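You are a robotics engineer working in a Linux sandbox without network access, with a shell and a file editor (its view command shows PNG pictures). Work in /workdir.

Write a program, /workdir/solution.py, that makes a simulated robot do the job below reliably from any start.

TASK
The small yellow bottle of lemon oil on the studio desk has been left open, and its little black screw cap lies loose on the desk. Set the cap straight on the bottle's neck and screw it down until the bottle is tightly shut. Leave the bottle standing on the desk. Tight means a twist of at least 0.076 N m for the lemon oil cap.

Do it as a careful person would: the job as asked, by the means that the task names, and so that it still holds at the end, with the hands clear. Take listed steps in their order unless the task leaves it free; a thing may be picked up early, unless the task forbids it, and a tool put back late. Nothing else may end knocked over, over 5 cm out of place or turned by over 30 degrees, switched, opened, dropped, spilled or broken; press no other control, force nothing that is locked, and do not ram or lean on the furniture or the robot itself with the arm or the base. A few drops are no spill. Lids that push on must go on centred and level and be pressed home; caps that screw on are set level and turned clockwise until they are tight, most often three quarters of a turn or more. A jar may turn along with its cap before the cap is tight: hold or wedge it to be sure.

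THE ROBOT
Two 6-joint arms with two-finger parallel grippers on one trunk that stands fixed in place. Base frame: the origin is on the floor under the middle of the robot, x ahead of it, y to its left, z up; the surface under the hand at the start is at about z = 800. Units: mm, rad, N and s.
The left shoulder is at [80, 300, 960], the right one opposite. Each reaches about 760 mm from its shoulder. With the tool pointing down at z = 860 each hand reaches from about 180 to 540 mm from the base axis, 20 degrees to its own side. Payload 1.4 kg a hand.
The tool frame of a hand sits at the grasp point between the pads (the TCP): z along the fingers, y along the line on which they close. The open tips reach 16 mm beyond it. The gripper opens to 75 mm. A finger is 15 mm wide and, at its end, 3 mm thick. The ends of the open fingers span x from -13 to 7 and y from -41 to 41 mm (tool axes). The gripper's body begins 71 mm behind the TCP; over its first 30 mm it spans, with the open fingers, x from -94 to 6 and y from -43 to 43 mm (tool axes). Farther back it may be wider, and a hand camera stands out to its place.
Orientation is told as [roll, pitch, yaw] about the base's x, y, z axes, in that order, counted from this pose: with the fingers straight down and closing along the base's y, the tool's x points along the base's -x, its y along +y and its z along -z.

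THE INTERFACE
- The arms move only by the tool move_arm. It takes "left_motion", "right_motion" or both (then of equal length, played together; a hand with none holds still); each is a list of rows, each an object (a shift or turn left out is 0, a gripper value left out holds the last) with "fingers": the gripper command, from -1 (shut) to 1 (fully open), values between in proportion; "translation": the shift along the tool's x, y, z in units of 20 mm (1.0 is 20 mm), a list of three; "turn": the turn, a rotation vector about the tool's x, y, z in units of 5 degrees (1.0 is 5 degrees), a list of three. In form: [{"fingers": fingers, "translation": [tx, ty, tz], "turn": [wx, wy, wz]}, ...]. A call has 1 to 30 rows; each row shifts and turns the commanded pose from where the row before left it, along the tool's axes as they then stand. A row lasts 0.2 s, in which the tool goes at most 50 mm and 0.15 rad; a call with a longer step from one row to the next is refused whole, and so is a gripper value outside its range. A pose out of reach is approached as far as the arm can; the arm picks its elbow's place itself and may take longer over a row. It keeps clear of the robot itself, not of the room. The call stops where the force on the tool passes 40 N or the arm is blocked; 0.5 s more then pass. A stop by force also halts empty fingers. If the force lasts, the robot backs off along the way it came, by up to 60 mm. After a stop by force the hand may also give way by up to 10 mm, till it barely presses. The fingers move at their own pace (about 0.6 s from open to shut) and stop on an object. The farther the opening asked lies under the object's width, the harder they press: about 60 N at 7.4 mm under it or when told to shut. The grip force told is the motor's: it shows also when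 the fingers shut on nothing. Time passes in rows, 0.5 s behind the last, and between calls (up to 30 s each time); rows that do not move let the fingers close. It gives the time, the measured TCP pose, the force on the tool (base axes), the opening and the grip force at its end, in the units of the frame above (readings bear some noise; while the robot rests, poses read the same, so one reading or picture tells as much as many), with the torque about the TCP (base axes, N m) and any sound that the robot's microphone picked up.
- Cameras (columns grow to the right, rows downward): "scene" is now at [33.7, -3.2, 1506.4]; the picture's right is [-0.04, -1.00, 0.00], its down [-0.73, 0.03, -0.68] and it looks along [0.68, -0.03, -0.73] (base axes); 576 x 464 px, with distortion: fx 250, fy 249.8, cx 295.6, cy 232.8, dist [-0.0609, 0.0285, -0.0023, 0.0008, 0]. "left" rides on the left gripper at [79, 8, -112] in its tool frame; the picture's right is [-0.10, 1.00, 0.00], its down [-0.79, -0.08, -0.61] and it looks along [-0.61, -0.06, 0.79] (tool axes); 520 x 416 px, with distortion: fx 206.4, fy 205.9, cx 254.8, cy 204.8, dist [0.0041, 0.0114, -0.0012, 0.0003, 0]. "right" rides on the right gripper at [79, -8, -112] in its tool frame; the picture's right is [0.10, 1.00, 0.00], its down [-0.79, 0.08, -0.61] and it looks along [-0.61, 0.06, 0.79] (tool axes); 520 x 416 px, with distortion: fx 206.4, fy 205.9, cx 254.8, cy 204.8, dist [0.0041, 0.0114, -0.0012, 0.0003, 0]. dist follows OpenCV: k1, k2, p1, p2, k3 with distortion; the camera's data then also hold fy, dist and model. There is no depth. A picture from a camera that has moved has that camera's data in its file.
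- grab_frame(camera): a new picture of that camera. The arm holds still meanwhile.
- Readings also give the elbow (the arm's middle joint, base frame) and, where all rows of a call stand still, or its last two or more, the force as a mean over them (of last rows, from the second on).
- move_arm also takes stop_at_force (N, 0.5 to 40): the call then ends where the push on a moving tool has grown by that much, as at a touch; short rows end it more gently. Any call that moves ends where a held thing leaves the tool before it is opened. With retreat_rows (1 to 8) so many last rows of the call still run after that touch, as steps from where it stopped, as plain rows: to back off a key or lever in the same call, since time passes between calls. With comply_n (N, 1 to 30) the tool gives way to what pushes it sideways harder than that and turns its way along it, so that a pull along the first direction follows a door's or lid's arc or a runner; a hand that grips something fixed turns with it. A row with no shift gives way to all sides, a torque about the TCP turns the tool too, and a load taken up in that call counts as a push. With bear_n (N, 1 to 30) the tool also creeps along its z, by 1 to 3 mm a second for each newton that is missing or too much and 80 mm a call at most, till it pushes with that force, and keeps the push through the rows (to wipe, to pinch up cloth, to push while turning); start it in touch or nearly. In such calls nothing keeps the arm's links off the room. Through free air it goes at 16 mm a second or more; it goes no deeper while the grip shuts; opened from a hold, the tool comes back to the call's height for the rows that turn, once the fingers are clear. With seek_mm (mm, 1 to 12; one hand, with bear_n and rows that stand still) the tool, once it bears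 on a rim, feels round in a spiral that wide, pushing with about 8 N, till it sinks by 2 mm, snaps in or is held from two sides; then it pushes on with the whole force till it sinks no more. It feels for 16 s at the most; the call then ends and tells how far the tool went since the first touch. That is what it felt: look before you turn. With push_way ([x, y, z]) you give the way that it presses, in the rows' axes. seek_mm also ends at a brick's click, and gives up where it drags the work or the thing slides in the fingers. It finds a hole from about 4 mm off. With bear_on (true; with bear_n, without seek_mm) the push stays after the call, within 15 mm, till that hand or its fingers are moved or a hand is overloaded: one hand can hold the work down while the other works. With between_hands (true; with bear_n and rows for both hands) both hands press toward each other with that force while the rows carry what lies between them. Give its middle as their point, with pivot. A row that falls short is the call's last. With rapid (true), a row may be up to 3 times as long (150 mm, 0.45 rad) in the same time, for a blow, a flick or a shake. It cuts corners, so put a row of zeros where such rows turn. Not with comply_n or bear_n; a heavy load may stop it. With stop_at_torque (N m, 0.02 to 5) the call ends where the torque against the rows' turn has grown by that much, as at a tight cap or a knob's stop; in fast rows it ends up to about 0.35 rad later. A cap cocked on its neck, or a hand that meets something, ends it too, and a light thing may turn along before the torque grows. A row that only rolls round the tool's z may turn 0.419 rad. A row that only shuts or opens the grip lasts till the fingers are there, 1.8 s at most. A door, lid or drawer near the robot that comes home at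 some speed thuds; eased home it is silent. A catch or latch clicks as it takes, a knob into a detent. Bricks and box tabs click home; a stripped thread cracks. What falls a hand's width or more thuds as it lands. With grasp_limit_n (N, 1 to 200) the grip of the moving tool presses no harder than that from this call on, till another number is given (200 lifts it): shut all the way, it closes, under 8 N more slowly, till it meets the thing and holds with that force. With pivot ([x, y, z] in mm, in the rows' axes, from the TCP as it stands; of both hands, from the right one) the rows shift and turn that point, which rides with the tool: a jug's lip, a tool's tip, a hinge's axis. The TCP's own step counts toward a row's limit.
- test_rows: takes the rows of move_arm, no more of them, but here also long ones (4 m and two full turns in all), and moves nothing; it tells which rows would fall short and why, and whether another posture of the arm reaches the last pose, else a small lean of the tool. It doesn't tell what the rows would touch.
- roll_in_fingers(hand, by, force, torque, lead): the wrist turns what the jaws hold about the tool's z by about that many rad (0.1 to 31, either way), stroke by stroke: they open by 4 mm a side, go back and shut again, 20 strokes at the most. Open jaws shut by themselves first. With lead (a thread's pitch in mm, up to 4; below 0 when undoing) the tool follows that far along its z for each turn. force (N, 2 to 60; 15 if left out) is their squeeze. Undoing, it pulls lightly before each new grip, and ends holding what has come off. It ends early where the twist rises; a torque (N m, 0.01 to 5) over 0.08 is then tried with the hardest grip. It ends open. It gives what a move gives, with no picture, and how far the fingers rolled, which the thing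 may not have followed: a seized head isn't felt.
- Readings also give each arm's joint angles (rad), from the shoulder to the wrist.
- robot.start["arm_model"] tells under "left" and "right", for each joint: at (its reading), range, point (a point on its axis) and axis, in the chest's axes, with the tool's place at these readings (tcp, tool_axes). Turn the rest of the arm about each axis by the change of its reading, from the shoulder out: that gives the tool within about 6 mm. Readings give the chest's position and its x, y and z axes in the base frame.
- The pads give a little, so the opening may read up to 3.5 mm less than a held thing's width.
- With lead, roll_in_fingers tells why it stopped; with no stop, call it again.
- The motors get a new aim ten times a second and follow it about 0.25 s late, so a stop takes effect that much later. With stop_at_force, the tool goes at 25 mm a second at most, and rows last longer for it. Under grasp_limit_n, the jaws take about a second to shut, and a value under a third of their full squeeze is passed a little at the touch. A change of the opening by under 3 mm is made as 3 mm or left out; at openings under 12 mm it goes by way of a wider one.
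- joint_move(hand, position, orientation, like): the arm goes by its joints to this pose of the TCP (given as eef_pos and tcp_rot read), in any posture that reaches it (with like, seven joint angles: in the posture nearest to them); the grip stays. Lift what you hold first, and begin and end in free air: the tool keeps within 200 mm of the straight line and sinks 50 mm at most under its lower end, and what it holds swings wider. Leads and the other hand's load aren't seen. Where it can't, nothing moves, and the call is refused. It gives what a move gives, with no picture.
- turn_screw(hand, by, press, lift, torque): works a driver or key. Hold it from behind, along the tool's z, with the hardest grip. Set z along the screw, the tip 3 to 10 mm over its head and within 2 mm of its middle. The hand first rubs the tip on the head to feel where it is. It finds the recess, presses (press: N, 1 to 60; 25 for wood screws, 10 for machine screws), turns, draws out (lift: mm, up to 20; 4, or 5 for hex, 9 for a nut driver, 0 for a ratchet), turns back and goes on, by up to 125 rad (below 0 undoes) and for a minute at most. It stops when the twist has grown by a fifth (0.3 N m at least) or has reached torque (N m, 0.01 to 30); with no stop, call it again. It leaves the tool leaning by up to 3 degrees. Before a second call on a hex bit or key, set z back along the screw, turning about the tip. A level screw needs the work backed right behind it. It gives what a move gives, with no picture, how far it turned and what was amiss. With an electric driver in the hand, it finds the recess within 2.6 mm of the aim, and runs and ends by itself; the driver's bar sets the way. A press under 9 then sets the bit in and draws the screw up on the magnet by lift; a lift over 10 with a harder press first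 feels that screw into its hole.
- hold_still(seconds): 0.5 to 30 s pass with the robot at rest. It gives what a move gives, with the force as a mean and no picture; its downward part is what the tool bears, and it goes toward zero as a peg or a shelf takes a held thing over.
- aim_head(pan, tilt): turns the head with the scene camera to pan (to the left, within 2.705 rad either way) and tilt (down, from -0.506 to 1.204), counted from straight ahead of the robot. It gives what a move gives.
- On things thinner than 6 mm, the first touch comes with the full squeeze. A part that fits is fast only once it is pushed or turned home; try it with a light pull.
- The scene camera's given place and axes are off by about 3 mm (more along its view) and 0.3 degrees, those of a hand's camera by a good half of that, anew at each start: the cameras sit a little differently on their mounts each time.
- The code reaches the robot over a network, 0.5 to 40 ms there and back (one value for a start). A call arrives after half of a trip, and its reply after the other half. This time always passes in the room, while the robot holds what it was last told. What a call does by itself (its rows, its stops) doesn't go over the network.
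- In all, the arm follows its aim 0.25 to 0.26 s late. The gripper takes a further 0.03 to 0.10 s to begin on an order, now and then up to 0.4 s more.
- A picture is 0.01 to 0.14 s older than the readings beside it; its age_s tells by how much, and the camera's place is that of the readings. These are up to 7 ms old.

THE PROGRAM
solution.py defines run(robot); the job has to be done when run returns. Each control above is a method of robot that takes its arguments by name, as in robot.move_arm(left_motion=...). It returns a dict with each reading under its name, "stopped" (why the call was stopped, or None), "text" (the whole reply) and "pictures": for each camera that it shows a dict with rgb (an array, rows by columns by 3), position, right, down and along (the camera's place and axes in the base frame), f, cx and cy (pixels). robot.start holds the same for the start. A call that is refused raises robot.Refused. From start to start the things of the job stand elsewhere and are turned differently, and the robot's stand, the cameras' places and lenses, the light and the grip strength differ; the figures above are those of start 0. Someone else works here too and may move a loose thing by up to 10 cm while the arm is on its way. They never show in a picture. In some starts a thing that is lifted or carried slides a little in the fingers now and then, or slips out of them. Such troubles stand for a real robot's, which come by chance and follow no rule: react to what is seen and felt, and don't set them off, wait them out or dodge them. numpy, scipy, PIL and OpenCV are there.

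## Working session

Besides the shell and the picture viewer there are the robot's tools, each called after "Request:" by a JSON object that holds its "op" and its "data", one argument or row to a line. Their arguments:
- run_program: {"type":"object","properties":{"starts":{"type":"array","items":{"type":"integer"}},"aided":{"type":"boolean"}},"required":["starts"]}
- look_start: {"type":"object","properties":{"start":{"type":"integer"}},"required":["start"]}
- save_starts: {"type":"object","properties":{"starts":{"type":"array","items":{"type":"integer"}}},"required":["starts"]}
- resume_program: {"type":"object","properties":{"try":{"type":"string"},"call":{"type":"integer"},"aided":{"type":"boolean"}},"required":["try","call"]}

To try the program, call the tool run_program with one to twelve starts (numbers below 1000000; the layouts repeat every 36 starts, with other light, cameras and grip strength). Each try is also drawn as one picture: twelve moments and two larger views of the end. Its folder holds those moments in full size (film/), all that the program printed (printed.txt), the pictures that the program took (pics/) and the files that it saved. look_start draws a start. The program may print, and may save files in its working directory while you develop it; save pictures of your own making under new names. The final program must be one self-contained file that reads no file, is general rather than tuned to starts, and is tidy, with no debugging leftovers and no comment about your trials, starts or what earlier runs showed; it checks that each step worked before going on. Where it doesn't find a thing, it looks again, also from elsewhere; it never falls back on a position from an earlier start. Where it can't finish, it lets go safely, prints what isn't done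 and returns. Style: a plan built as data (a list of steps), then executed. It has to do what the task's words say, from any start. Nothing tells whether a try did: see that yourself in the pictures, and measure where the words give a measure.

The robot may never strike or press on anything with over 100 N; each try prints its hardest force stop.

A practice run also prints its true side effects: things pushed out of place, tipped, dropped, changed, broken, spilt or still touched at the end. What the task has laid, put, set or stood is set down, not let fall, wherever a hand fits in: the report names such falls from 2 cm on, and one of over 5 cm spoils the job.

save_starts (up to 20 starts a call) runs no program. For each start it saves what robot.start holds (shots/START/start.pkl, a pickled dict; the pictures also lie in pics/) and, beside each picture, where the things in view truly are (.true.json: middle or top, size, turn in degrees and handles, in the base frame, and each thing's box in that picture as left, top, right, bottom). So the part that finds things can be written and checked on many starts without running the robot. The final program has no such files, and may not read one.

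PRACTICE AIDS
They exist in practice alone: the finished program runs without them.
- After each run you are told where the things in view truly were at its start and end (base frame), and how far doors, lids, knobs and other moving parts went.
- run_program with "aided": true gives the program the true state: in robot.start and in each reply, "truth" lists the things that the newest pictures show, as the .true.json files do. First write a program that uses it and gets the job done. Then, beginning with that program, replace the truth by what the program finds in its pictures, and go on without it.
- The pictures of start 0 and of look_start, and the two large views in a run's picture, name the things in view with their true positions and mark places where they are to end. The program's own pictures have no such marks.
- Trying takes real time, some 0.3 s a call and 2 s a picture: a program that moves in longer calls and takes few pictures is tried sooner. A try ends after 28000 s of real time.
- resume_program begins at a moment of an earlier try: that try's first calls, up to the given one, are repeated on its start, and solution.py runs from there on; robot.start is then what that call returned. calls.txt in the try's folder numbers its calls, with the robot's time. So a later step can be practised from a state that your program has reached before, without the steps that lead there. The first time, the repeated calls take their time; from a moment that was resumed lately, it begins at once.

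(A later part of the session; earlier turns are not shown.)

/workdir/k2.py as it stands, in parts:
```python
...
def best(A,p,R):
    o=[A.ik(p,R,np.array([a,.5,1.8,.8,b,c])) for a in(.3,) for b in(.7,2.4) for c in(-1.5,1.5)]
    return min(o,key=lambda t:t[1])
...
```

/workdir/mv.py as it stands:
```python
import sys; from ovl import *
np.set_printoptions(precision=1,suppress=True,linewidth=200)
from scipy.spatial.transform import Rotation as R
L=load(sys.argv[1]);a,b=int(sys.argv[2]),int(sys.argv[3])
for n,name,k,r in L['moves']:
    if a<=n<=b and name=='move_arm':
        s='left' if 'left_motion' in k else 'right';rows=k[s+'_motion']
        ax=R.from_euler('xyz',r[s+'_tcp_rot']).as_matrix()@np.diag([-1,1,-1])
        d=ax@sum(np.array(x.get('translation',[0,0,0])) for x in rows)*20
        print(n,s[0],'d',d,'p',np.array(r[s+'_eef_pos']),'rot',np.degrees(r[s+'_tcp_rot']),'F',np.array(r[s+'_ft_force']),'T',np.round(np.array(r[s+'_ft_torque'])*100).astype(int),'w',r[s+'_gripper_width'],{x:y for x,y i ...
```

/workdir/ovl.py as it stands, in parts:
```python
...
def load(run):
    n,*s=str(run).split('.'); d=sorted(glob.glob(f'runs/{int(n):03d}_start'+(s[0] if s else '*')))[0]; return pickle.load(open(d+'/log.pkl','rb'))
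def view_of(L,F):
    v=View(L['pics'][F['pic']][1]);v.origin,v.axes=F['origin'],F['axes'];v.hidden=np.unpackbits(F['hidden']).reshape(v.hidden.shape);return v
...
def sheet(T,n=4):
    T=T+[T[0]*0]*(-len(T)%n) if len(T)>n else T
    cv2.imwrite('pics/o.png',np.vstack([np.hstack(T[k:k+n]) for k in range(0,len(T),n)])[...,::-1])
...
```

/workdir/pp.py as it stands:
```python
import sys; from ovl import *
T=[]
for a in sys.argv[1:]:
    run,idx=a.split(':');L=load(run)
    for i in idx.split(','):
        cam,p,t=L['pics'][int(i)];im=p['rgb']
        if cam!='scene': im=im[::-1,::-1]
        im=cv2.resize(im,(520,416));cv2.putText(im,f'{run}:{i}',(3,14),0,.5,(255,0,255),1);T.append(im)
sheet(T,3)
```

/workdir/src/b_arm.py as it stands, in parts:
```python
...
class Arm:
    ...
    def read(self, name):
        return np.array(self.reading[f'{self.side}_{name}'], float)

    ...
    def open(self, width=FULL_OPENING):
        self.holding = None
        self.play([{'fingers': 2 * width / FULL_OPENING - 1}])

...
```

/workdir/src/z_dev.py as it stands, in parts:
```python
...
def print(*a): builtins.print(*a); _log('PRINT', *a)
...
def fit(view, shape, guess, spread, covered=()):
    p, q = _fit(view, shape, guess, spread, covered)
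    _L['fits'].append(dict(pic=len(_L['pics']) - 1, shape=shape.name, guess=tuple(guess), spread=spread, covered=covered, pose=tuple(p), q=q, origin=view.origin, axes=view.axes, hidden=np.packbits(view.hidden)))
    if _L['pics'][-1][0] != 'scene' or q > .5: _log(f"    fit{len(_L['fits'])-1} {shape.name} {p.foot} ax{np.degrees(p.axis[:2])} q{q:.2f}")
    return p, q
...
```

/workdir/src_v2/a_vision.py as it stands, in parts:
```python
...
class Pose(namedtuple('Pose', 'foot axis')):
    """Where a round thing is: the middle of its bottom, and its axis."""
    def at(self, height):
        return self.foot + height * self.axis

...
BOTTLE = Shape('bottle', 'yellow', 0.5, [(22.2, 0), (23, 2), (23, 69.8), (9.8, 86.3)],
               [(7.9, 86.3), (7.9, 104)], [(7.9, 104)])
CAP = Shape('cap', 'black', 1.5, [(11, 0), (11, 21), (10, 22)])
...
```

```bash
cd /workdir; python mv.py 30.0 481 531 | cut -c1-150; python ovl.py 30.12:2,3,4,25 2>&1 | tail -3; cat ovl.py | head -50
```

```text
481 r d [1.2 1.1 1.5] p [398.6  48.4 842.2] rot [  0.1 -49.8  45.8] F [-4.8 -2.   1.8] T [-9  3 -1] w 74.9 
482 r d [0. 0. 0.] p [400.2  50.7 844.5] rot [  0.3 -50.5  45.9] F [-2.5 -2.1  1.3] T [  4 -10  -8] w 41.3 {'grasp_limit_n': 30}
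483 r d [0. 0. 4.] p [399.8  50.9 844.5] rot [  0.3 -50.4  45.9] F [-1.2 -1.3  0.8] T [-5  3  3] w 41.3 
484 r d [ 0.2 -0.1  4. ] p [400.1  50.7 845. ] rot [  0.3 -50.4  45.9] F [-0.3  0.7 -2.1] T [ 11 -11  -1] w 41.3 
485 r d [0.1 0.  4. ] p [399.   49.6 845.3] rot [  0.3 -49.8  45.9] F [ 0.3 -0.3 -3. ] T [13 -8 -1] w 41.3 
486 r d [0.6 0.6 4. ] p [397.4  47.6 845.7] rot [  0.3 -49.   45.8] F [ 2.4  3.9 -3.4] T [ 4 -1 -2] w 41.3 
487 r d [1.4 1.6 4. ] p [397.5  47.2 847. ] rot [  0.3 -48.9  45.8] F [ 3.2  5.9 -3.8] T [-8  7 -6] w 41.3 
488 r d [1.3 1.7 4. ] p [398.3  48.1 851.9] rot [  0.3 -49.7  45.8] F [ 1.4  2.5 -2.5] T [-1  2 -3] w 41.3 
489 r d [0.9 1.3 4. ] p [398.3  48.5 853.2] rot [  0.3 -49.8  45.8] F [-0.6  0.8 -3.5] T [ 2 -2 -1] w 41.3 
490 r d [  7.2 -36.9  -0.5] p [410.5  19.4 862. ] rot [  0.3 -51.7  42.3] F [ 2.5  3.4 -1.6] T [-11   4   1] w 41.3 
491 r d [  2.6 -44.3  -8.8] p [419.8 -19.7 860.8] rot [  0.5 -51.5  37.5] F [3.8 3.2 0.3] T [-4  8  2] w 41.3 
492 r d [  2.  -41.8  -7.3] p [426.4 -59.1 860.5] rot [  0.4 -51.6  33. ] F [0.  1.4 1.6] T [-2  4  0] w 41.3 
493 r d [  3.8 -39.2  -6.6] p [434.4 -93.9 859.6] rot [  0.3 -51.1  28.4] F [2.2 1.8 1.3] T [-2 14  2] w 41.3 
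494 r d [  3.9 -41.1  -5.5] p [ 443.8 -136.5  859.3] rot [  0.1 -51.1  23.2] F [ 0.7  0.9 -0.9] T [3 0 6] w 41.3 
495 r d [  3.7 -35.1  -4.8] p [ 451.8 -167.9  858.9] rot [ -0.6 -50.9  19.3] F [2.6 2.1 2.2] T [ 0 15  1] w 41.3 
496 r d [  3.2 -40.4  -4.4] p [ 461.1 -210.2  858.5] rot [ -0.5 -51.1  13.2] F [2.2 3.  3. ] T [ 2 19 -3] w 41.3 
497 r d [ 0.  0. -4.] p [ 461.2 -210.4  858.3] rot [ -0.5 -51.4  13.2] F [0.5 2.8 4.8] T [ 2 27 -1] w 41.3 
498 r d [-0.   0.1 -4. ] p [ 461.8 -210.1  858. ] rot [ -0.3 -51.7  13.1] F [-3.3  0.4  6.4] T [-1 19 -9] w 41.3 
499 r d [-0.3 -0.  -4. ] p [ 463.7 -210.1  857.5] rot [ -0.4 -52.2  13.3] F [-3.   1.4  6.3] T [-2 14 -8] w 41.3 
500 r d [-1.3 -0.1 -4. ] p [ 465.2 -210.   856.8] rot [ -0.8 -52.8  13.6] F [-5.1  0.8  8.2] T [  1  10 -11] w 41.3 
501 r d [-2.  -0.1 -4. ] p [ 465.4 -209.9  856.8] rot [ -0.7 -52.8  13.5] F [-0.8  1.2  9.4] T [-4 20 -2] w 41.3 
502 r d [-2.1 -0.2 -4. ] p [ 465.5 -210.1  856.6] rot [ -0.8 -52.8  13.5] F [-3.1 -0.3 10.6] T [-10  22   2] w 41.3 
503 r d [-2.2 -0.1 -4. ] p [ 467.2 -209.9  856.4] rot [ -1.2 -53.   13.6] F [-5.1 -0.5  9.9] T [-4  9  4] w 41.3 
504 r d [-3.1 -0.2 -4. ] p [ 467.5 -209.9  856.4] rot [ -1.1 -52.9  13.6] F [-3.3  0.4 12.8] T [-10  20   2] w 41.3 
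505 r d [-3.2 -0.1 -4. ] p [ 467.8 -210.   856.1] rot [ -1.2 -52.9  13.6] F [-2.9  0.9 12.7] T [-13  19   1] w 41.3 
506 r d [-3.4 -0.1 -4. ] p [ 467.7 -210.   856. ] rot [ -1.1 -52.9  13.6] F [-2.3  0.8 13.4] T [-9 12 -2] w 41.3 
507 r d [-3.3 -0.1 -4. ] p [ 467.4 -209.8  855.6] rot [ -1.  -52.8  13.5] F [-3.7 -0.3 12.6] T [-13   8   1] w 41.3 
508 r d [-3.1 -0.2 -4. ] p [ 467.3 -209.6  855.4] rot [ -1.  -52.9  13.5] F [-1.3  0.2 14.6] T [-14  13   3] w 41.3 
509 r d [-3.1 -0.3 -4. ] p [ 466.8 -209.6  854.9] rot [ -0.9 -53.   13.4] F [-1.   1.1 14. ] T [-24  10  -5] w 41.3 
510 r d [-2.9 -0.3 -4. ] p [ 466.5 -209.3  854.3] rot [ -0.7 -52.9  13.4] F [-3.4  1.3 14.2] T [-24  11  -2] w 41.3 
511 r d [-2.7 -0.5 -4. ] p [ 466.2 -209.4  853.9] rot [ -0.7 -52.7  13.4] F [-3.8  1.  13.4] T [-11  -3   0] w 41.3 
512 r d [-2.5 -0.4 -4. ] p [ 466.1 -209.2  853.7] rot [ -0.6 -52.8  13.3] F [-2.9  0.9 15.9] T [-16   7   4] w 41.3 
513 r d [-2.5 -0.5 -4. ] p [ 465.8 -209.1  853.3] rot [ -0.4 -52.9  13.2] F [-4.7  0.3 15.7] T [-16   1  -2] w 41.3 
514 r d [-2.4 -0.5 -4. ] p [ 465.6 -209.2  852.8] rot [ -0.3 -52.8  13.2] F [-4.7  0.2 15.8] T [-13 -10  -2] w 41.3 
515 r d [-2.3 -0.5 -4. ] p [ 465.5 -209.2  852.3] rot [ -0.3 -52.7  13.2] F [-4.8 -0.1 20.2] T [-13  10   5] w 41.3 
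516 r d [-2.2 -0.5 -4. ] p [ 465.2 -209.   851. ] rot [  0.  -52.8  12.7] F [-4.1 -0.4 20.6] T [-11  14   7] w 41.3 
517 r d [-2.1 -0.6 -4. ] p [ 464.7 -209.4  848.7] rot [  0.  -52.3  12.7] F [-5.2 -1.3 19.8] T [-4  5 11] w 41.3 
518 r d [-1.8 -0.4 -4. ] p [ 464.6 -209.4  848.5] rot [  0.  -52.5  12.7] F [-4.9 -0.2 21.2] T [-6 15  6] w 41.3 
519 r d [-1.7 -0.4 -4. ] p [ 464.6 -209.3  848.2] rot [ -0.1 -52.5  12.8] F [-6.3 -1.6 23.1] T [ 2 10  7] w 41.3 
520 r d [-1.7 -0.5 -4. ] p [ 464.  -209.2  847.4] rot [ -0.2 -52.6  12.9] F [-6.1 -1.4 22.8] T [ 5 19  6] w 41.3 
521 r d [-1.4 -0.5 -4. ] p [ 465.2 -209.5  846.4] rot [ -0.2 -52.7  12.9] F [-7.3 -1.6 24.1] T [ 7 16 -1] w 41.3 
522 r d [-2.1 -0.4 -4. ] p [ 464.2 -209.2  842.8] rot [ -0.3 -52.5  12.9] F [-6.6 -1.4 24.5] T [ 8 23  1] w 41.3 
523 r d [-1.6 -0.5 -4. ] p [ 464.  -208.9  841.7] rot [ -0.2 -52.4  13. ] F [-5.3 -0.8 24.3] T [ 3 23  3] w 41.3 
524 r d [-1.2 -0.6 -4.1] p [ 473.7 -206.5  851.1] rot [  0.  -55.7  12.9] F [-1.4 -0.6  3.5] T [8 1 2] w 41.3 
525 l d [0. 0. 0.] p [293.1 256.4 960.1] rot [  0.5  -2.4 -10.5] F [ 0.7 -0.6  0.2] T [ 3  1 -2] w 74.9 
526 r d [-0. -0. -4.] p [ 473.9 -207.   851. ] rot [ -0.1 -55.6  12.8] F [-2.5 -0.2  4.8] T [-6 16 -2] w 41.3 
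527 r d [-0.   0.3 -4. ] p [ 476.4 -206.2  850.9] rot [ -0.1 -56.3  12.9] F [-3.1 -0.9  5.8] T [-2 11 -1] w 41.3 
528 r d [-1.3 -0.1 -4. ] p [ 478.8 -205.5  850.7] rot [ -0.1 -57.   12.9] F [-2.3  0.3  6.7] T [-3 17 -1] w 41.3 
529 r d [-2.5 -0.5 -4. ] p [ 478.9 -205.8  850.6] rot [  0.  -57.1  12.8] F [-2.3  0.8  6.4] T [-7 16 -2] w 41.3 
530 r d [11.6  2.9 22. ] p [ 479.2 -205.   851.7] rot [ -0.1 -57.4  12.9] F [-0.9  0.3 -0.7] T [ 0 -3 -2] w 41.3 
531 r d [0. 0. 0.] p [ 478.3 -205.6  850.5] rot [ -0.1 -57.2  12.9] F [1.6 0.6 0. ] T [  6 -11   1] w 74.9 
import pickle,sys,glob
sys.path.insert(0,'src')
from a_vision import *
def load(run):
    n,*s=str(run).split('.'); d=sorted(glob.glob(f'runs/{int(n):03d}_start'+(s[0] if s else '*')))[0]; return pickle.load(open(d+'/log.pkl','rb'))
def view_of(L,F):
    v=View(L['pics'][F['pic']][1]);v.origin,v.axes=F['origin'],F['axes'];v.hidden=np.unpackbits(F['hidden']).reshape(v.hidden.shape);return v
def tile(L,i,size=400,refit=False,span=None,marks=True):
    F=L['fits'][i];v=view_of(L,F);sh=BOTTLE if F['shape']=='bottle' else CAP;pose=Pose(*F['pose']);q=F['q']
    if refit: pose,q=fit(v,sh,Pose(*F['guess']),F['spread'],F['covered'])
    al=v.project(np.vstack(sh.solids(pose)));m=(al.min(0)+al.max(0))/2;k=size/(span or (np.ptp(al,axis=0).max()+24))
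    sg=1 if L['pics'][F['pic']][0]=='scene' else -1
    M=np.array([[sg*k,0,size/2-sg*k*m[0]],[0,sg*k,size/2-sg*k*m[1]]]);im=cv2.warpAffine(v.rgb.astype(np.uint8),M,(size,size),flags=cv2.INTER_CUBIC)
    hid=v.hidden|v.mask(F['covered'],2)
    if marks:
        cs,_=cv2.findContours(cv2.warpAffine(hid*255,M,(size,size))//128,cv2.RETR_LIST,cv2.CHAIN_APPROX_NONE);cv2.drawContours(im,cs,-1,(0,160,0),1)
        P,N,I=outline(v,sh,pose,hid);uv=v.project(pose.carry(P));o,c=find_edges(v,sh,uv,N,I,2)
        for p in uv: cv2.circle(im,tuple(np.round(M@np.r_[p,1]).astype(int)),1,(0,120,255),-1)
        for p,w in zip(uv+o[:,None]*N,c):
            if w>.1: cv2.circle(im,tuple(np.round(M@np.r_[p,1]).astype(int)),1,(255,0,0),-1)
    cv2.putText(im,f'{i} q{q:.2f}',(3,14),0,.5,(255,0,255),1);return im
def sheet(T,n=4):
    T=T+[T[0]*0]*(-len(T)%n) if len(T)>n else T
    cv2.imwrite('pics/o.png',np.vstack([np.hstack(T[k:k+n]) for k in range(0,len(T),n)])[...,::-1])
if __name__=='__main__':
    T=[]
    for a in sys.argv[1:]:
        run,idx,*o=a.split(':');L=load(run);o=o[0] if o else ''
        T+=[tile(L,int(i),refit='r' in o,span=400 if 'w' in o else None,marks='n' not in o) for i in idx.split(',')]
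    sheet(T)
```

View /workdir/pics/o.png

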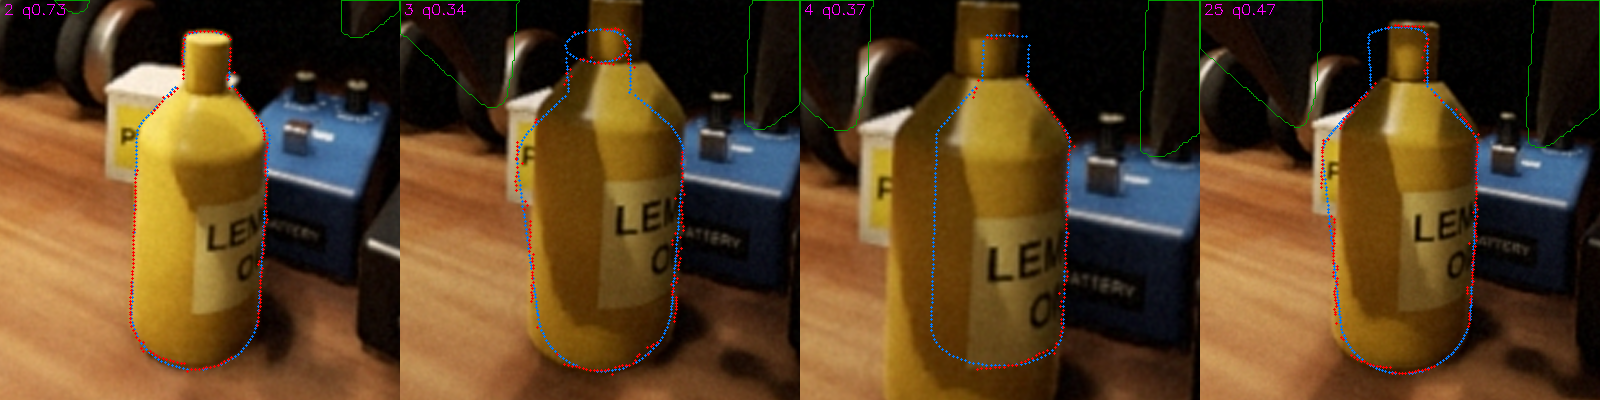

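```bash
cd /workdir; head -48 runs/030_start0/log.txt | cut -c1-150; cat > low.py <<'E'
import sys,re,glob; from ovl import *
for d in sorted(sum([glob.glob(f'runs/{int(n):03d}_*') for n in sys.argv[1:]],[])):
    L=pickle.load(open(d+'/log.pkl','rb'));M={n:(k,r) for n,nm,k,r in L['moves'] if nm=='move_arm'}
    for a,b in re.findall(r'lower @(\d+)-(\d+)',open(d+'/log.txt').read()):
        a,b=int(a),int(b);s='left' if 'left_motion' in M[b][0] else 'right';z=M[b][1][s+'_eef_pos'][2]
        print(d[5:],s[0],' '.join(f"{M[n][1][s+'_eef_pos'][2]-z:.0f}/{M[n][1][s+'_ft_force'][2]:.0f}" for n in range(a,b+1) if n in M))
E
python low.py 28 30
```

```text
== let go @ 0
== look over the desk @ 2
 pic0 @10 scene b[445, -210, 852] t0 y68 c[530, -10, 811] t0 y-90
    fit0 bottle [ 450.9 -209.2  800. ] ax[-0.  0.] q0.80
    fit1 cap [536.3  -8.9 800. ] ax[-0. -0.] q1.00
== stand the cap within upright reach @ 10
 pic1 @17 left b[445, -210, 852] t0 y68 c[530, -10, 811] t0 y-90
    fit2 bottle [ 709.6 -144.5  818.7] ax[ 0.2 -0.5] q0.23
    fit3 bottle [ 450.6 -208.1  786.2] ax[-1.3 -4.7] q0.32
    fit4 bottle [634.4 -78.2 796.6] ax[-10.5  -4.3] q0.23
 pic2 @19 left b[445, -210, 852] t0 y68 c[530, -10, 811] t0 y-90
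    fit5 cap [536.3 -15.7 803.5] ax[-0.8  0.1] q1.00
 pic3 @25 left b[445, -210, 852] t0 y68 c[530, -10, 811] t0 y-90
    fit6 cap [533.2 -16.2 803.7] ax[-0.9 -0.4] q1.00
  grip @28-29 left [530.2 -14.3 822.6] w21.1 lev[0. 0.]
  lift @29-35 [528.8 -13.4 831.2] F[ 5.1 -2.1 -1.3]
  lower @40-52 [430.  121.4 823.2] F[-3.5  0.8 -0.4]
 pic4 @59 scene b[445, -210, 852] t0 y68 c[431, 120, 811] t0 y-79
    fit7 bottle [ 451.6 -209.4  800. ] ax[-0.  0.] q0.82
    fit8 cap [437.1 121.2 800. ] ax[-0.  0.] q1.00
== stand the bottle within upright reach @ 59
 pic5 @65 right b[445, -210, 852] t0 y68 c[431, 120, 811] t0 y-79
    fit9 bottle [ 449.4 -212.1  795.6] ax[0.4 0. ] q0.82
 pic6 @73 right b[445, -210, 852] t0 y68 c[431, 120, 811] t0 y-79
    fit10 bottle [ 450.2 -211.3  797.7] ax[-0.3  0.7] q0.71
  grip @82-83 right [ 456.1 -209.3  839.9] w42.1 lev[0. 0.]
  lift @83-89 [ 454.  -209.4  848.5] F[ 1.   0.4 -3.7]
  lower @96-104 [394.5  53.8 844.2] F[1.8 0.9 1.3]
 pic7 @111 scene b[382, 41, 852] t0 y101 c[431, 120, 811] t0 y-79
    fit11 bottle [387.7  41.4 800. ] ax[-0.  0.] q0.93
    fit12 cap [437.1 121.2 800. ] ax[-0.  0.] q1.00
== pick the cap up @ 111
 pic8 @117 left b[382, 41, 852] t0 y101 c[431, 120, 811] t0 y-79
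    fit13 bottle [387.1  39.3 796.6] ax[-1.5 -0.3] q0.87
 pic9 @119 left b[382, 41, 852] t0 y101 c[431, 120, 811] t0 y-79
    fit14 cap [432.1 118.4 802.7] ax[-1.2  1.1] q1.00
 pic10 @126 left b[382, 41, 852] t0 y101 c[431, 120, 811] t0 y-79
    fit15 cap [431.5 117.7 800.5] ax[-1.1  0.5] q1.00
  grip @136-137 left [429.4 119.  822.6] w21.1 lev[1.5 0.3]
== bring the hand above the bottle @ 137
 pic11 @142 left b[382, 41, 852] t0 y101 c[407, 63, 943] t4 y-12
    fit16 bottle [383.3  37.  795.3] ax[0.1 0.4] q0.93
 pic12 @146 left b[382, 41, 852] t0 y101 c[394, 51, 929] t0 y-12
    fit17 bottle [382.6  38.3 796.3] ax[ 0.1 -0.1] q0.99
== set the cap on the neck @ 146
  aim_cap @146-148 p13 f19 way[-14.5  -1.1 -16.2] true[-15.6  -0.9 -14. ] cap[-2.5  0.8 23. ] q1.0,1.0 fg0.0
  aim_cap @149-151 p14 f21 way[ -6.3   1.5 -15.5] true[ -6.8   2.6 -14. ] cap[-2.6  0.8 23. ] q1.0,1.0 fg0.0
  aim_cap @152-154 p15 f23 way[ -3.2   2.2 -15.2] true[ -4.   3. -14.] cap[-2.6  0.4 23.2] q1.0,1.0 fg0.0
028_start0 l 11/-2 11/0 10/2 7/2 2/2 -1/2 -2/3 -2/6 -2/8 -2/10 0/2
028_start0 r 9/0 4/0 1/2 1/1 -0/3 0/2 0/2 0/1 0/2
028_start12 r 8/-2 9/-1 8/1 4/1 0/1 0/3 0/3 -0/3 -0/4 0/3 0/-1 0/2
028_start18 l 10/-2 9/1 7/1 6/1 3/1 -1/2 -3/4 -3/4 -4/6 -4/9 -4/11 -3/7 0/1
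028_start18 r -0/3 -0/8 -1/6 -1/8 -1/7 -1/9 -1/9 -1/10 -2/12 -2/10 -2/11 -1/8 -0/3 0/1
028_start18 r 18/-0 14/-0 13/1 9/1 5/1 2/3 0/3 0/2 0/4 0/4 -0/6 0/1 -0/3 0/2
028_start18 r 12/-2 12/1 12/2 5/2 1/1 0/2 -0/3 0/3 0/4 0/2 0/-0 0/2
028_start21 r 11/-2 12/-1 12/2 6/0 0/-2 0/1 -0/2 -0/3 -0/3 -0/3 -0/2 0/1
028_start21 l 9/-1 7/-1 6/1 5/0 2/1 -2/1 -3/4 -3/6 -3/8 -3/11 -3/3 -1/0 0/-0
028_start21 r 11/-2 12/0 12/1 6/-1 2/2 -0/1 -0/2 -0/3 -0/4 -0/4 -0/4 -0/0 -0/4 0/-0
028_start21 r 10/-1 4/-1 3/0 2/1 -0/2 -0/1 -0/1 -0/2 -1/3 -1/3 0/1
028_start30 l 14/-1 13/0 11/1 8/2 3/1 0/2 -0/5 -0/6 -1/10 -1/8 -0/3 -0/4 0/2
028_start30 r 9/-2 10/-1 9/-0 6/2 3/1 1/1 0/3 0/2 0/5 -0/5 0/0 0/2
028_start4 r 10/-3 11/-0 10/1 5/1 3/1 0/3 0/4 0/2 0/5 -0/5 0/3 0/2
028_start4 l 10/-0 7/-0 6/0 5/1 3/1 0/2 -2/5 -2/5 -2/6 -2/8 -2/10 -2/5 -1/2 -1/3 0/1
028_start4 l 11/-1 8/-1 6/1 6/1 3/1 1/3 0/3 0/4 0/6 0/9 0/10 0/11 -0/13 -0/16 -0/14 0/9 0/4 0/4 -0/1 1/2 0/1
030_start0 l 10/-1 9/1 9/3 6/1 2/1 -2/2 -3/6 -4/7 -4/9 -4/12 -4/15 -3/7 0/-0
030_start0 r 7/-1 1/-0 2/1 0/1 0/2 -0/3 -0/4 -1/3 0/1
030_start0 r -0/0 -1/5 -1/6 -1/7 -1/6 0/-1
030_start12 r 6/-3 7/-0 6/1 4/-2 1/0 -0/2 -0/4 -0/2 -1/5 0/-0
030_start12 r 12/-0 6/-0 7/1 2/0 -0/1 -1/2 -1/3 -0/1 -1/4 0/-0
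030_start18 l 10/-1 9/1 8/1 7/3 3/1 -1/2 -2/4 -3/7 -3/9 -3/11 -4/13 -2/6 0/2 0/-1
030_start18 r 9/-0 6/1 4/1 1/1 -0/2 -0/3 -0/5 -1/5 0/-1
030_start18 r 12/-3 13/1 10/0 5/1 2/2 -0/2 0/2 -0/5 -0/4 -0/4 0/-1
030_start30 l 11/-1 10/-0 10/0 8/2 2/2 -2/2 -3/4 -3/8 -4/11 -4/14 -4/16 -5/16 -4/12 2/2 0/0
030_start30 r 9/-4 9/0 8/-0 9/0 3/3 -0/0 -0/2 -0/2 -1/3 -1/4 0/-1
030_start30 r 6/-0 2/-1 0/1 1/0 0/2 0/2 0/2 -0/2 -0/3 -0/2 -1/3 -1/4 0/-0
030_start4 r 10/-2 11/-0 9/0 5/0 1/3 0/3 0/4 0/4 -0/2 0/0
030_start4 l 12/0 9/0 8/1 7/1 6/1 0/1 -0/6 0/7 -0/8 -0/10 -0/7 0/3 0/-0
030_start4 r 11/-1 6/1 4/1 3/-1 -1/1 -1/2 -1/3 -1/3 -1/4 0/0
030_start7 l 13/-2 13/1 12/1 9/2 5/2 2/2 -1/4 -1/6 -2/10 -2/10 -2/14 -2/13 -1/4 -0/3 0/-1
030_start7 r 7/0 7/0 5/2 1/0 -0/3 -0/2 -1/3 -1/5 -1/4 0/0
030_start7 r 14/-1 10/1 8/1 4/0 0/1 -0/2 -1/3 -1/4 -1/3 0/0
```

```bash
cd /workdir; cat > sd.py <<'E'
import sys; from ovl import *
L=load(sys.argv[1]);S=[(i,p[1]['rgb']) for i,p in enumerate(L['pics']) if p[0]=='scene']
T=[]
for i,im in S:
    c=cv2.resize(im[60:300,110:430],None,fx=1.6,fy=1.6,interpolation=cv2.INTER_CUBIC);cv2.putText(c,str(i),(3,14),0,.5,(255,0,255),1);T.append(c)
D=[np.clip(np.abs(cv2.GaussianBlur(b,(0,0),1.5).astype(int)-cv2.GaussianBlur(a,(0,0),1.5))*5,0,255).astype(np.uint8) for a,b in zip(T,T[1:])]
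sheet(T[:3]+D[:3],3)
E
python sd.py 30.0
```

```text
(no output)
```

View /workdir/pics/o.png

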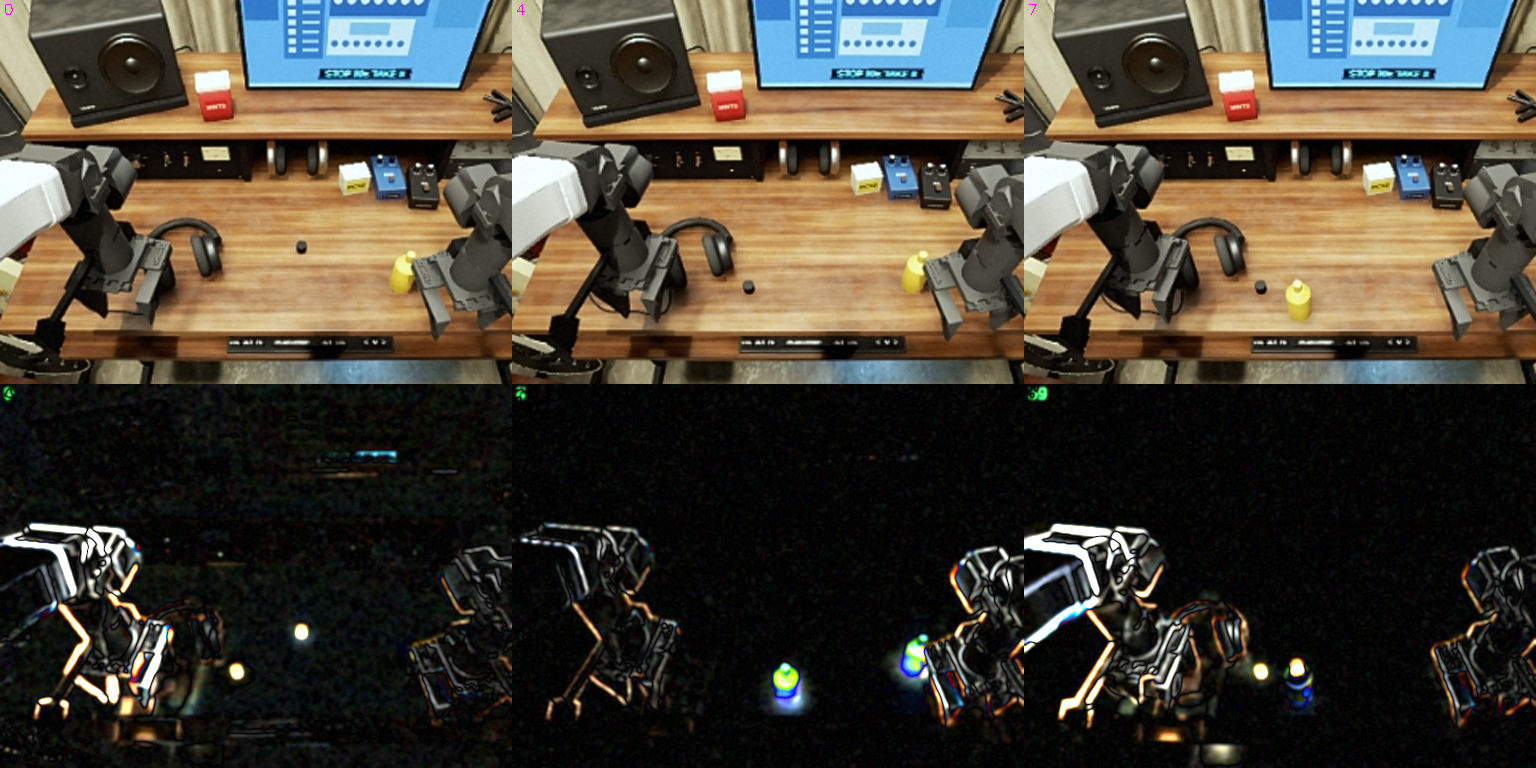

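```bash
cd /workdir; python - <<'E'
import json,glob
for f in glob.glob('shots/0/pics/*scene*.true.json')+glob.glob('shots/0/*scene*.true.json'):
    d=json.load(open(f)); d=d if isinstance(d,list) else d.get('things',d)
    for x in d:
        if 'headphones' in x['name']: print(x)
E
python pp.py 30.0:8,9,10; cat plan.py; python plan.py 30.0 30.4 30.7 30.12 30.18 30.30
```

```text
{'name': 'headphones', 'centre': [521.0, 245.0, 842.0], 'size': [178.0, 194.0, 90.0], 'yaw': -70.0, 'tilt': 1, 'foot_top_z': [796.0, 889.0], 'box': [188, 248, 242, 296]}
import sys,pickle,glob
exec(open('src/a_vision.py').read()+open('src/b_arm.py').read()+open('src/c_job.py').read())
np.set_printoptions(precision=0,suppress=True)
from ovl import load
for a in sys.argv[1:]:
    L=load(a);v=View(L['pics'][0][1])
    class R: start=pickle.load(open('shots/0/start.pkl','rb'))
    j=Job(R);j.bottle=find(v,BOTTLE,DESK_GRID,(10,.5,.2));j.cap=find(v,CAP,DESK_GRID,(10,.5,.2));j.room=free_room(v,j.bottle,j.cap)
    W=j.bottle_spot();print(a,j.bottle.foot,j.cap.foot,'W',W,j.room_at(W),'S',j.cap_spot(),j.room_at(j.cap_spot()),'inway',j.bottle_in_way(),j.blocks_cap(W))
30.0 [ 451. -209.  800.] [536.  -9. 800.] W [387.  45. 800.] 56.0 S [420. 125. 800.] 75.12559 inway False True
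30.4 [511.   7. 800.] [436.  40. 800.] W [340.  -6. 800.] 103.93799 S [389.  73. 800.] 136.7876 inway True False
30.7 [ 567. -178.  800.] [534.  40. 800.] W [387.  45. 800.] 56.0 S [420. 125. 800.] 88.0 inway False True
30.12 [ 529. -107.  800.] [428.  87. 800.] W [363.  17. 800.] 136.0 S [428.  87. 800.] 151.80157 inway False False
30.18 [ 423. -179.  800.] [483. -12. 800.] W [341.  -5. 800.] 55.1504 S [386.  68. 800.] 95.875984 inway False False
30.30 [607. -76. 800.] [536.  34. 800.] W [386.  44. 800.] 56.0 S [419. 124. 800.] 84.688385 inway False True
```

View /workdir/pics/o.png

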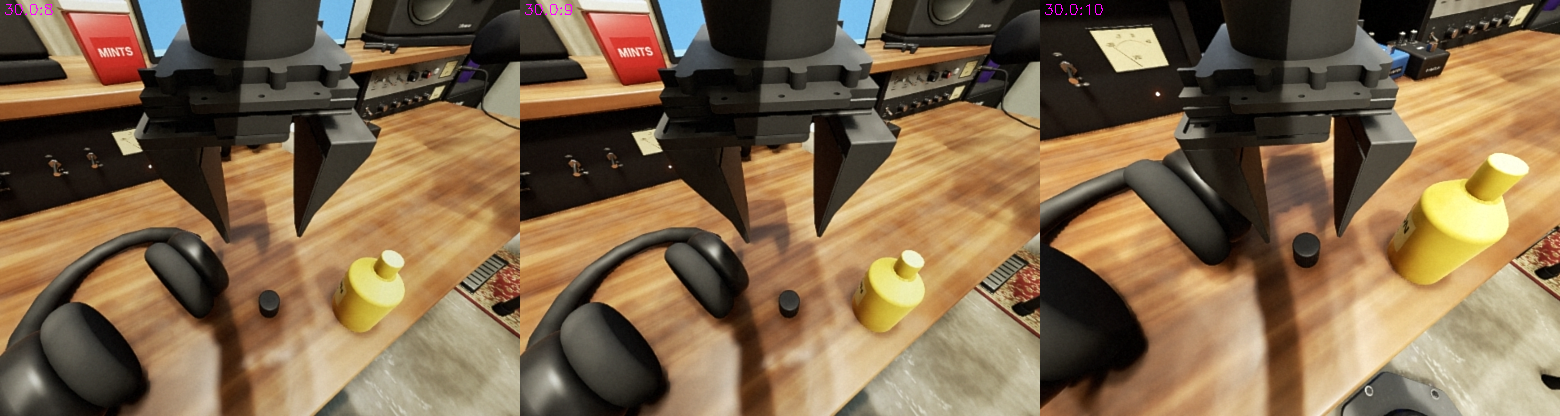

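```bash
cd /workdir; cat > t_near.py <<'E'
import sys; from ovl import *
np.set_printoptions(precision=1,suppress=True,linewidth=200)
for d in sorted(sum([glob.glob(f'runs/{int(n):03d}_*') for n in sys.argv[1:]],[])):
    L=pickle.load(open(d+'/log.pkl','rb'));by={}
    for F in L['fits']: by.setdefault((F['pic'],F['shape']),[]).append(F)
    prev={}
    for (pic,sh),Fs in by.items():
        cam=L['pics'][pic][0];best=max(Fs,key=lambda F:F['q']);S=BOTTLE if sh=='bottle' else CAP
        if cam!='scene' and Fs[0]['spread'][:2]==(10,8) and sh in prev:
            g=prev[sh][1];v=view_of(L,best);p,q=fit(v,S,g,Fs[0]['spread']);o=Pose(*best['pose'])
            dd=np.linalg.norm(p.at(40)-o.at(40)) if sh=='bottle' else np.linalg.norm(p.foot-o.foot)
            if dd>1 or q<.6: print(d[5:],pic,cam,sh,'from',prev[sh][0],f'q{q:.2f}',p.foot,np.degrees(p.axis[:2]),f'| old q{best["q"]:.2f}',o.foot,np.degrees(o.axis[:2]))
        if best['q']>.5 and (cam=='scene' or Fs[0]['spread'][:2]==(10,8)):
            p=Pose(*best['pose']); prev[sh]=(cam,p)
E
python t_near.py 25 28 30
```

```text
025_start0 8 left cap from left q0.12 [535.  -14.  804.6] [-0.4 -0.2] | old q1.00 [416.   73.1 801.4] [-0.9  1.1]
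025_start21 1 right bottle from scene q0.14 [563.5  67.9 800.6] [-6.6 -4.4] | old q0.87 [568.1  61.7 789.5] [0.2 1.5]
025_start21 4 right bottle from scene q0.14 [552.6  65.  803.1] [ 1.1 -1.5] | old q0.88 [562.8  56.3 790. ] [-0.5  1. ]
025_start21 10 left bottle from scene q0.47 [456.9 237.4 805. ] [-8.4 -6.9] | old q0.83 [456.1 236.7 804.4] [-0.3 -3.3]
025_start21 11 left cap from left q0.00 [481.2  91.2 796.2] [-1.7 -1.7] | old q1.00 [429.9 115.4 799. ] [-0.9  0.3]
025_start21 13 left bottle from left q0.77 [448.7 237.  790.9] [ 1.4 -4.1] | old q0.95 [448.3 231.6 791.6] [1.7 0.4]
025_start27 2 right bottle from right q0.72 [ 490.6 -178.8  811.8] [-6.   1.1] | old q0.41 [ 489.9 -180.   801.6] [-4.8  1.7]
025_start27 8 left cap from left q0.10 [531.4 -15.3 797.9] [0.8 0.3] | old q1.00 [414.2  68.4 800.3] [-0.8  1. ]
025_start5 4 left bottle from scene q0.74 [361.4  32.9 802.1] [-2.7  3. ] | old q0.19 [362.7  25.  802.5] [ 4.6 -3.8]
025_start5 5 left cap from scene q0.40 [488.9  31.1 805.3] [-1.2 -1.3] | old q1.00 [491.7  29.1 803.7] [-2.3 -1.7]
025_start5 8 left cap from left q0.22 [488.8  29.6 806.2] [-3.2 -1.5] | old q1.00 [411.4  89.1 801.5] [-0.9  0.8]
025_start5 49 left bottle from scene q0.69 [323.9  49.  800.1] [-3.7 -5.5] | old q0.94 [319.9  43.1 800.6] [-0.9 -0.6]
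025_start5 57 left bottle from scene q0.74 [321.9  67.6 802.7] [-6.7 -9.3] | old q0.82 [316.5  56.9 800.7] [-1.9  0. ]
028_start0 1 left bottle from scene q0.60 [ 452.1 -223.   797.1] [-1.9  2.7] | old q0.34 [ 451.9 -219.7  790.1] [-1.3 -1.4]
028_start12 2 right bottle from right q0.70 [537.1 -97.6 807.4] [-5.7 -0.7] | old q0.35 [545.7 -91.1 806.6] [-25.1 -10.9]
028_start12 4 right bottle from scene q0.67 [ 539.2 -101.9  808.1] [-4.6 -1. ] | old q0.69 [ 538.4 -102.7  808.6] [-5.4 -1.2]
028_start12 34 left bottle from left q0.15 [364.2  16.4 801.2] [ 3.7 -5.2] | old q0.36 [219.6 -43.5 814.5] [11.1 -2.3]
028_start12 35 left cap from left q0.00 [433.6  94.1 804. ] [-0.5  0.2] | old q0.55 [340.8 -75.7 785.4] [-0.7  1.1]
028_start12 41 left bottle from left q0.10 [369.1  11.3 796.9] [ 2.6 -1.6] | old q0.28 [346.6 -25.1 772. ] [-5.   3.9]
028_start12 42 left cap from left q0.67 [343.6 -78.  778.8] [-0.2  2.3] | old q0.62 [341.6 -72.1 788.3] [-0.8  0.8]
028_start12 48 left bottle from left q0.14 [364.9  17.3 800.9] [ 3.8 -5.2] | old q0.26 [346.4 -27.7 765.7] [-5.1  4. ]
028_start12 49 left cap from left q0.69 [341.5 -74.1 785.8] [-0.6  1.4] | old q0.62 [341.2 -73.9 787. ] [0.  1.3]
028_start12 55 left bottle from left q0.15 [378.5  16.7 795.9] [-2.1 -5.9] | old q0.26 [327.9  19.2 791. ] [ 2.  -0.9]
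028_start12 56 left cap from left q0.54 [342.  -78.8 780.8] [0.1 2.2] | old q0.47 [340.4 -74.7 787.3] [0.1 1.1]
028_start18 1 left bottle from scene q0.20 [ 420.6 -179.7  805.3] [-3.  0.] | old q0.33 [ 623.6 -157.4  799.2] [0.3 0.1]
028_start18 2 left cap from scene q0.05 [483.5 -24.8 807.1] [-0.  -0.1] | old q1.00 [488.9 -34.4 810.5] [0.1 1.1]
028_start18 5 left bottle from scene q0.34 [ 424.5 -198.3  799.9] [-3.   2.6] | old q0.32 [ 631.  -158.6  796.7] [-0.7 -0.4]
028_start18 6 left cap from scene q0.11 [485.1 -21.1 805.2] [ 0.  -0.1] | old q1.00 [491.5 -33.6 809.6] [0.5 0.9]
028_start18 12 left bottle from scene q0.59 [357.2 -33.8 796.4] [-2.2  8.8] | old q0.94 [356.9 -29.6 803.3] [-1.9  4.6]
028_start21 1 right bottle from scene q0.22 [559.5  63.1 805.9] [-11.6  -4.9] | old q0.90 [567.5  62.  790.1] [-0.4  1.1]
028_start21 46 right bottle from scene q0.10 [316.8  98.  795.1] [-4.6  1.3] | old q0.70 [321.5  82.1 789.4] [0.6 2. ]
028_start21 59 right bottle from scene q0.16 [324.1  40.1 801.9] [-0.4 -8.3] | old q0.71 [333.5  29.  789.2] [-0.6  0. ]
028_start30 1 left bottle from scene q0.80 [600.9 -80.6 813.3] [0.  0.7] | old q0.44 [595.5 -76.9 794.3] [ 2.8 -0.2]
028_start30 63 right bottle from left q0.00 [387.5  34.1 802.6] [-0.1  0.2] | old q0.27 [692.5 -95.4 824.8] [2.7 2.6]
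028_start4 4 left bottle from scene q0.58 [339.4   9.9 800. ] [ 2.4 -2.9] | old q0.87 [339.1  13.1 803.1] [ 2.7 -3.3]
030_start0 1 left bottle from scene q0.85 [ 450.9 -216.5  800.4] [-1.7 -0.1] | old q0.32 [ 450.6 -208.1  786.2] [-1.3 -4.7]
030_start12 2 right bottle from right q0.65 [537.1 -97.7 807.1] [-6.1 -0.8] | old q0.37 [580.1 -84.5 798.6] [-0.7  2.5]
030_start12 5 right bottle from right q0.62 [537.9 -99.  806.9] [-7.  -1.2] | old q0.34 [531.1 -94.7 808. ] [-12.5  -9.5]
030_start12 8 right bottle from right q0.63 [538.7 -99.6 807.2] [-7.4 -1.8] | old q0.46 [ 538.3 -100.9  806. ] [-13.4  -2.4]
030_start12 11 right bottle from right q0.59 [537.5 -97.7 807.1] [-6.8 -1.1] | old q0.40 [541.1 -95.1 808.9] [-19.6  -7.7]
030_start12 14 right bottle from right q0.62 [537.6 -98.5 807.4] [-6.6 -1.4] | old q0.32 [535.2 -89.  804.9] [-5.2 -7.1]
030_start12 17 right bottle from right q0.61 [ 535.  -100.5  807. ] [-1.2  1.9] | old q0.47 [540.8 -98.4 808.6] [-20.7  -5.3]
030_start12 47 right bottle from scene q0.17 [370.2 -17.3 808.6] [-8.2 -8.2] | old q0.71 [388.3   9.8 809.1] [-2.9 -2.7]
030_start12 48 right bottle from right q0.65 [383.1  12.1 809. ] [-1.6 -1.1] | old q0.54 [384.4  13.7 807. ] [-1.1  1.2]
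030_start18 1 left bottle from scene q0.23 [ 420.5 -180.3  805.1] [-3. -0.] | old q0.28 [ 623.4 -156.3  798.4] [-0.3 -0.7]
030_start18 2 left cap from scene q0.18 [484.6 -29.9 800.3] [-0.1 -0.3] | old q1.00 [488.4 -34.  811.4] [0.3 1.2]
030_start18 8 left bottle from scene q0.58 [361.2 -31.1 795.2] [-3.2 10.4] | old q0.90 [360.2 -24.6 805.3] [-2.5  4.7]
030_start30 1 left bottle from scene q0.70 [606.9 -85.9 807.3] [1.8 0.6] | old q0.36 [596.7 -78.3 794.9] [ 3.5 -0.1]
030_start30 62 right bottle from scene q0.44 [408.7  50.4 800.8] [-14. -21.] | old q0.76 [402.7  41.  803.9] [-1.7 -2.6]
030_start4 4 left bottle from scene q0.64 [343.5  13.7 800.5] [ 2.2 -3. ] | old q0.85 [342.8  16.3 803.1] [ 2.7 -3.4]
030_start7 1 left bottle from scene q0.88 [ 577.5 -185.2  810.8] [-1.5  0.1] | old q0.23 [651.2 -65.3 784.5] [-0.5  2.1]
```

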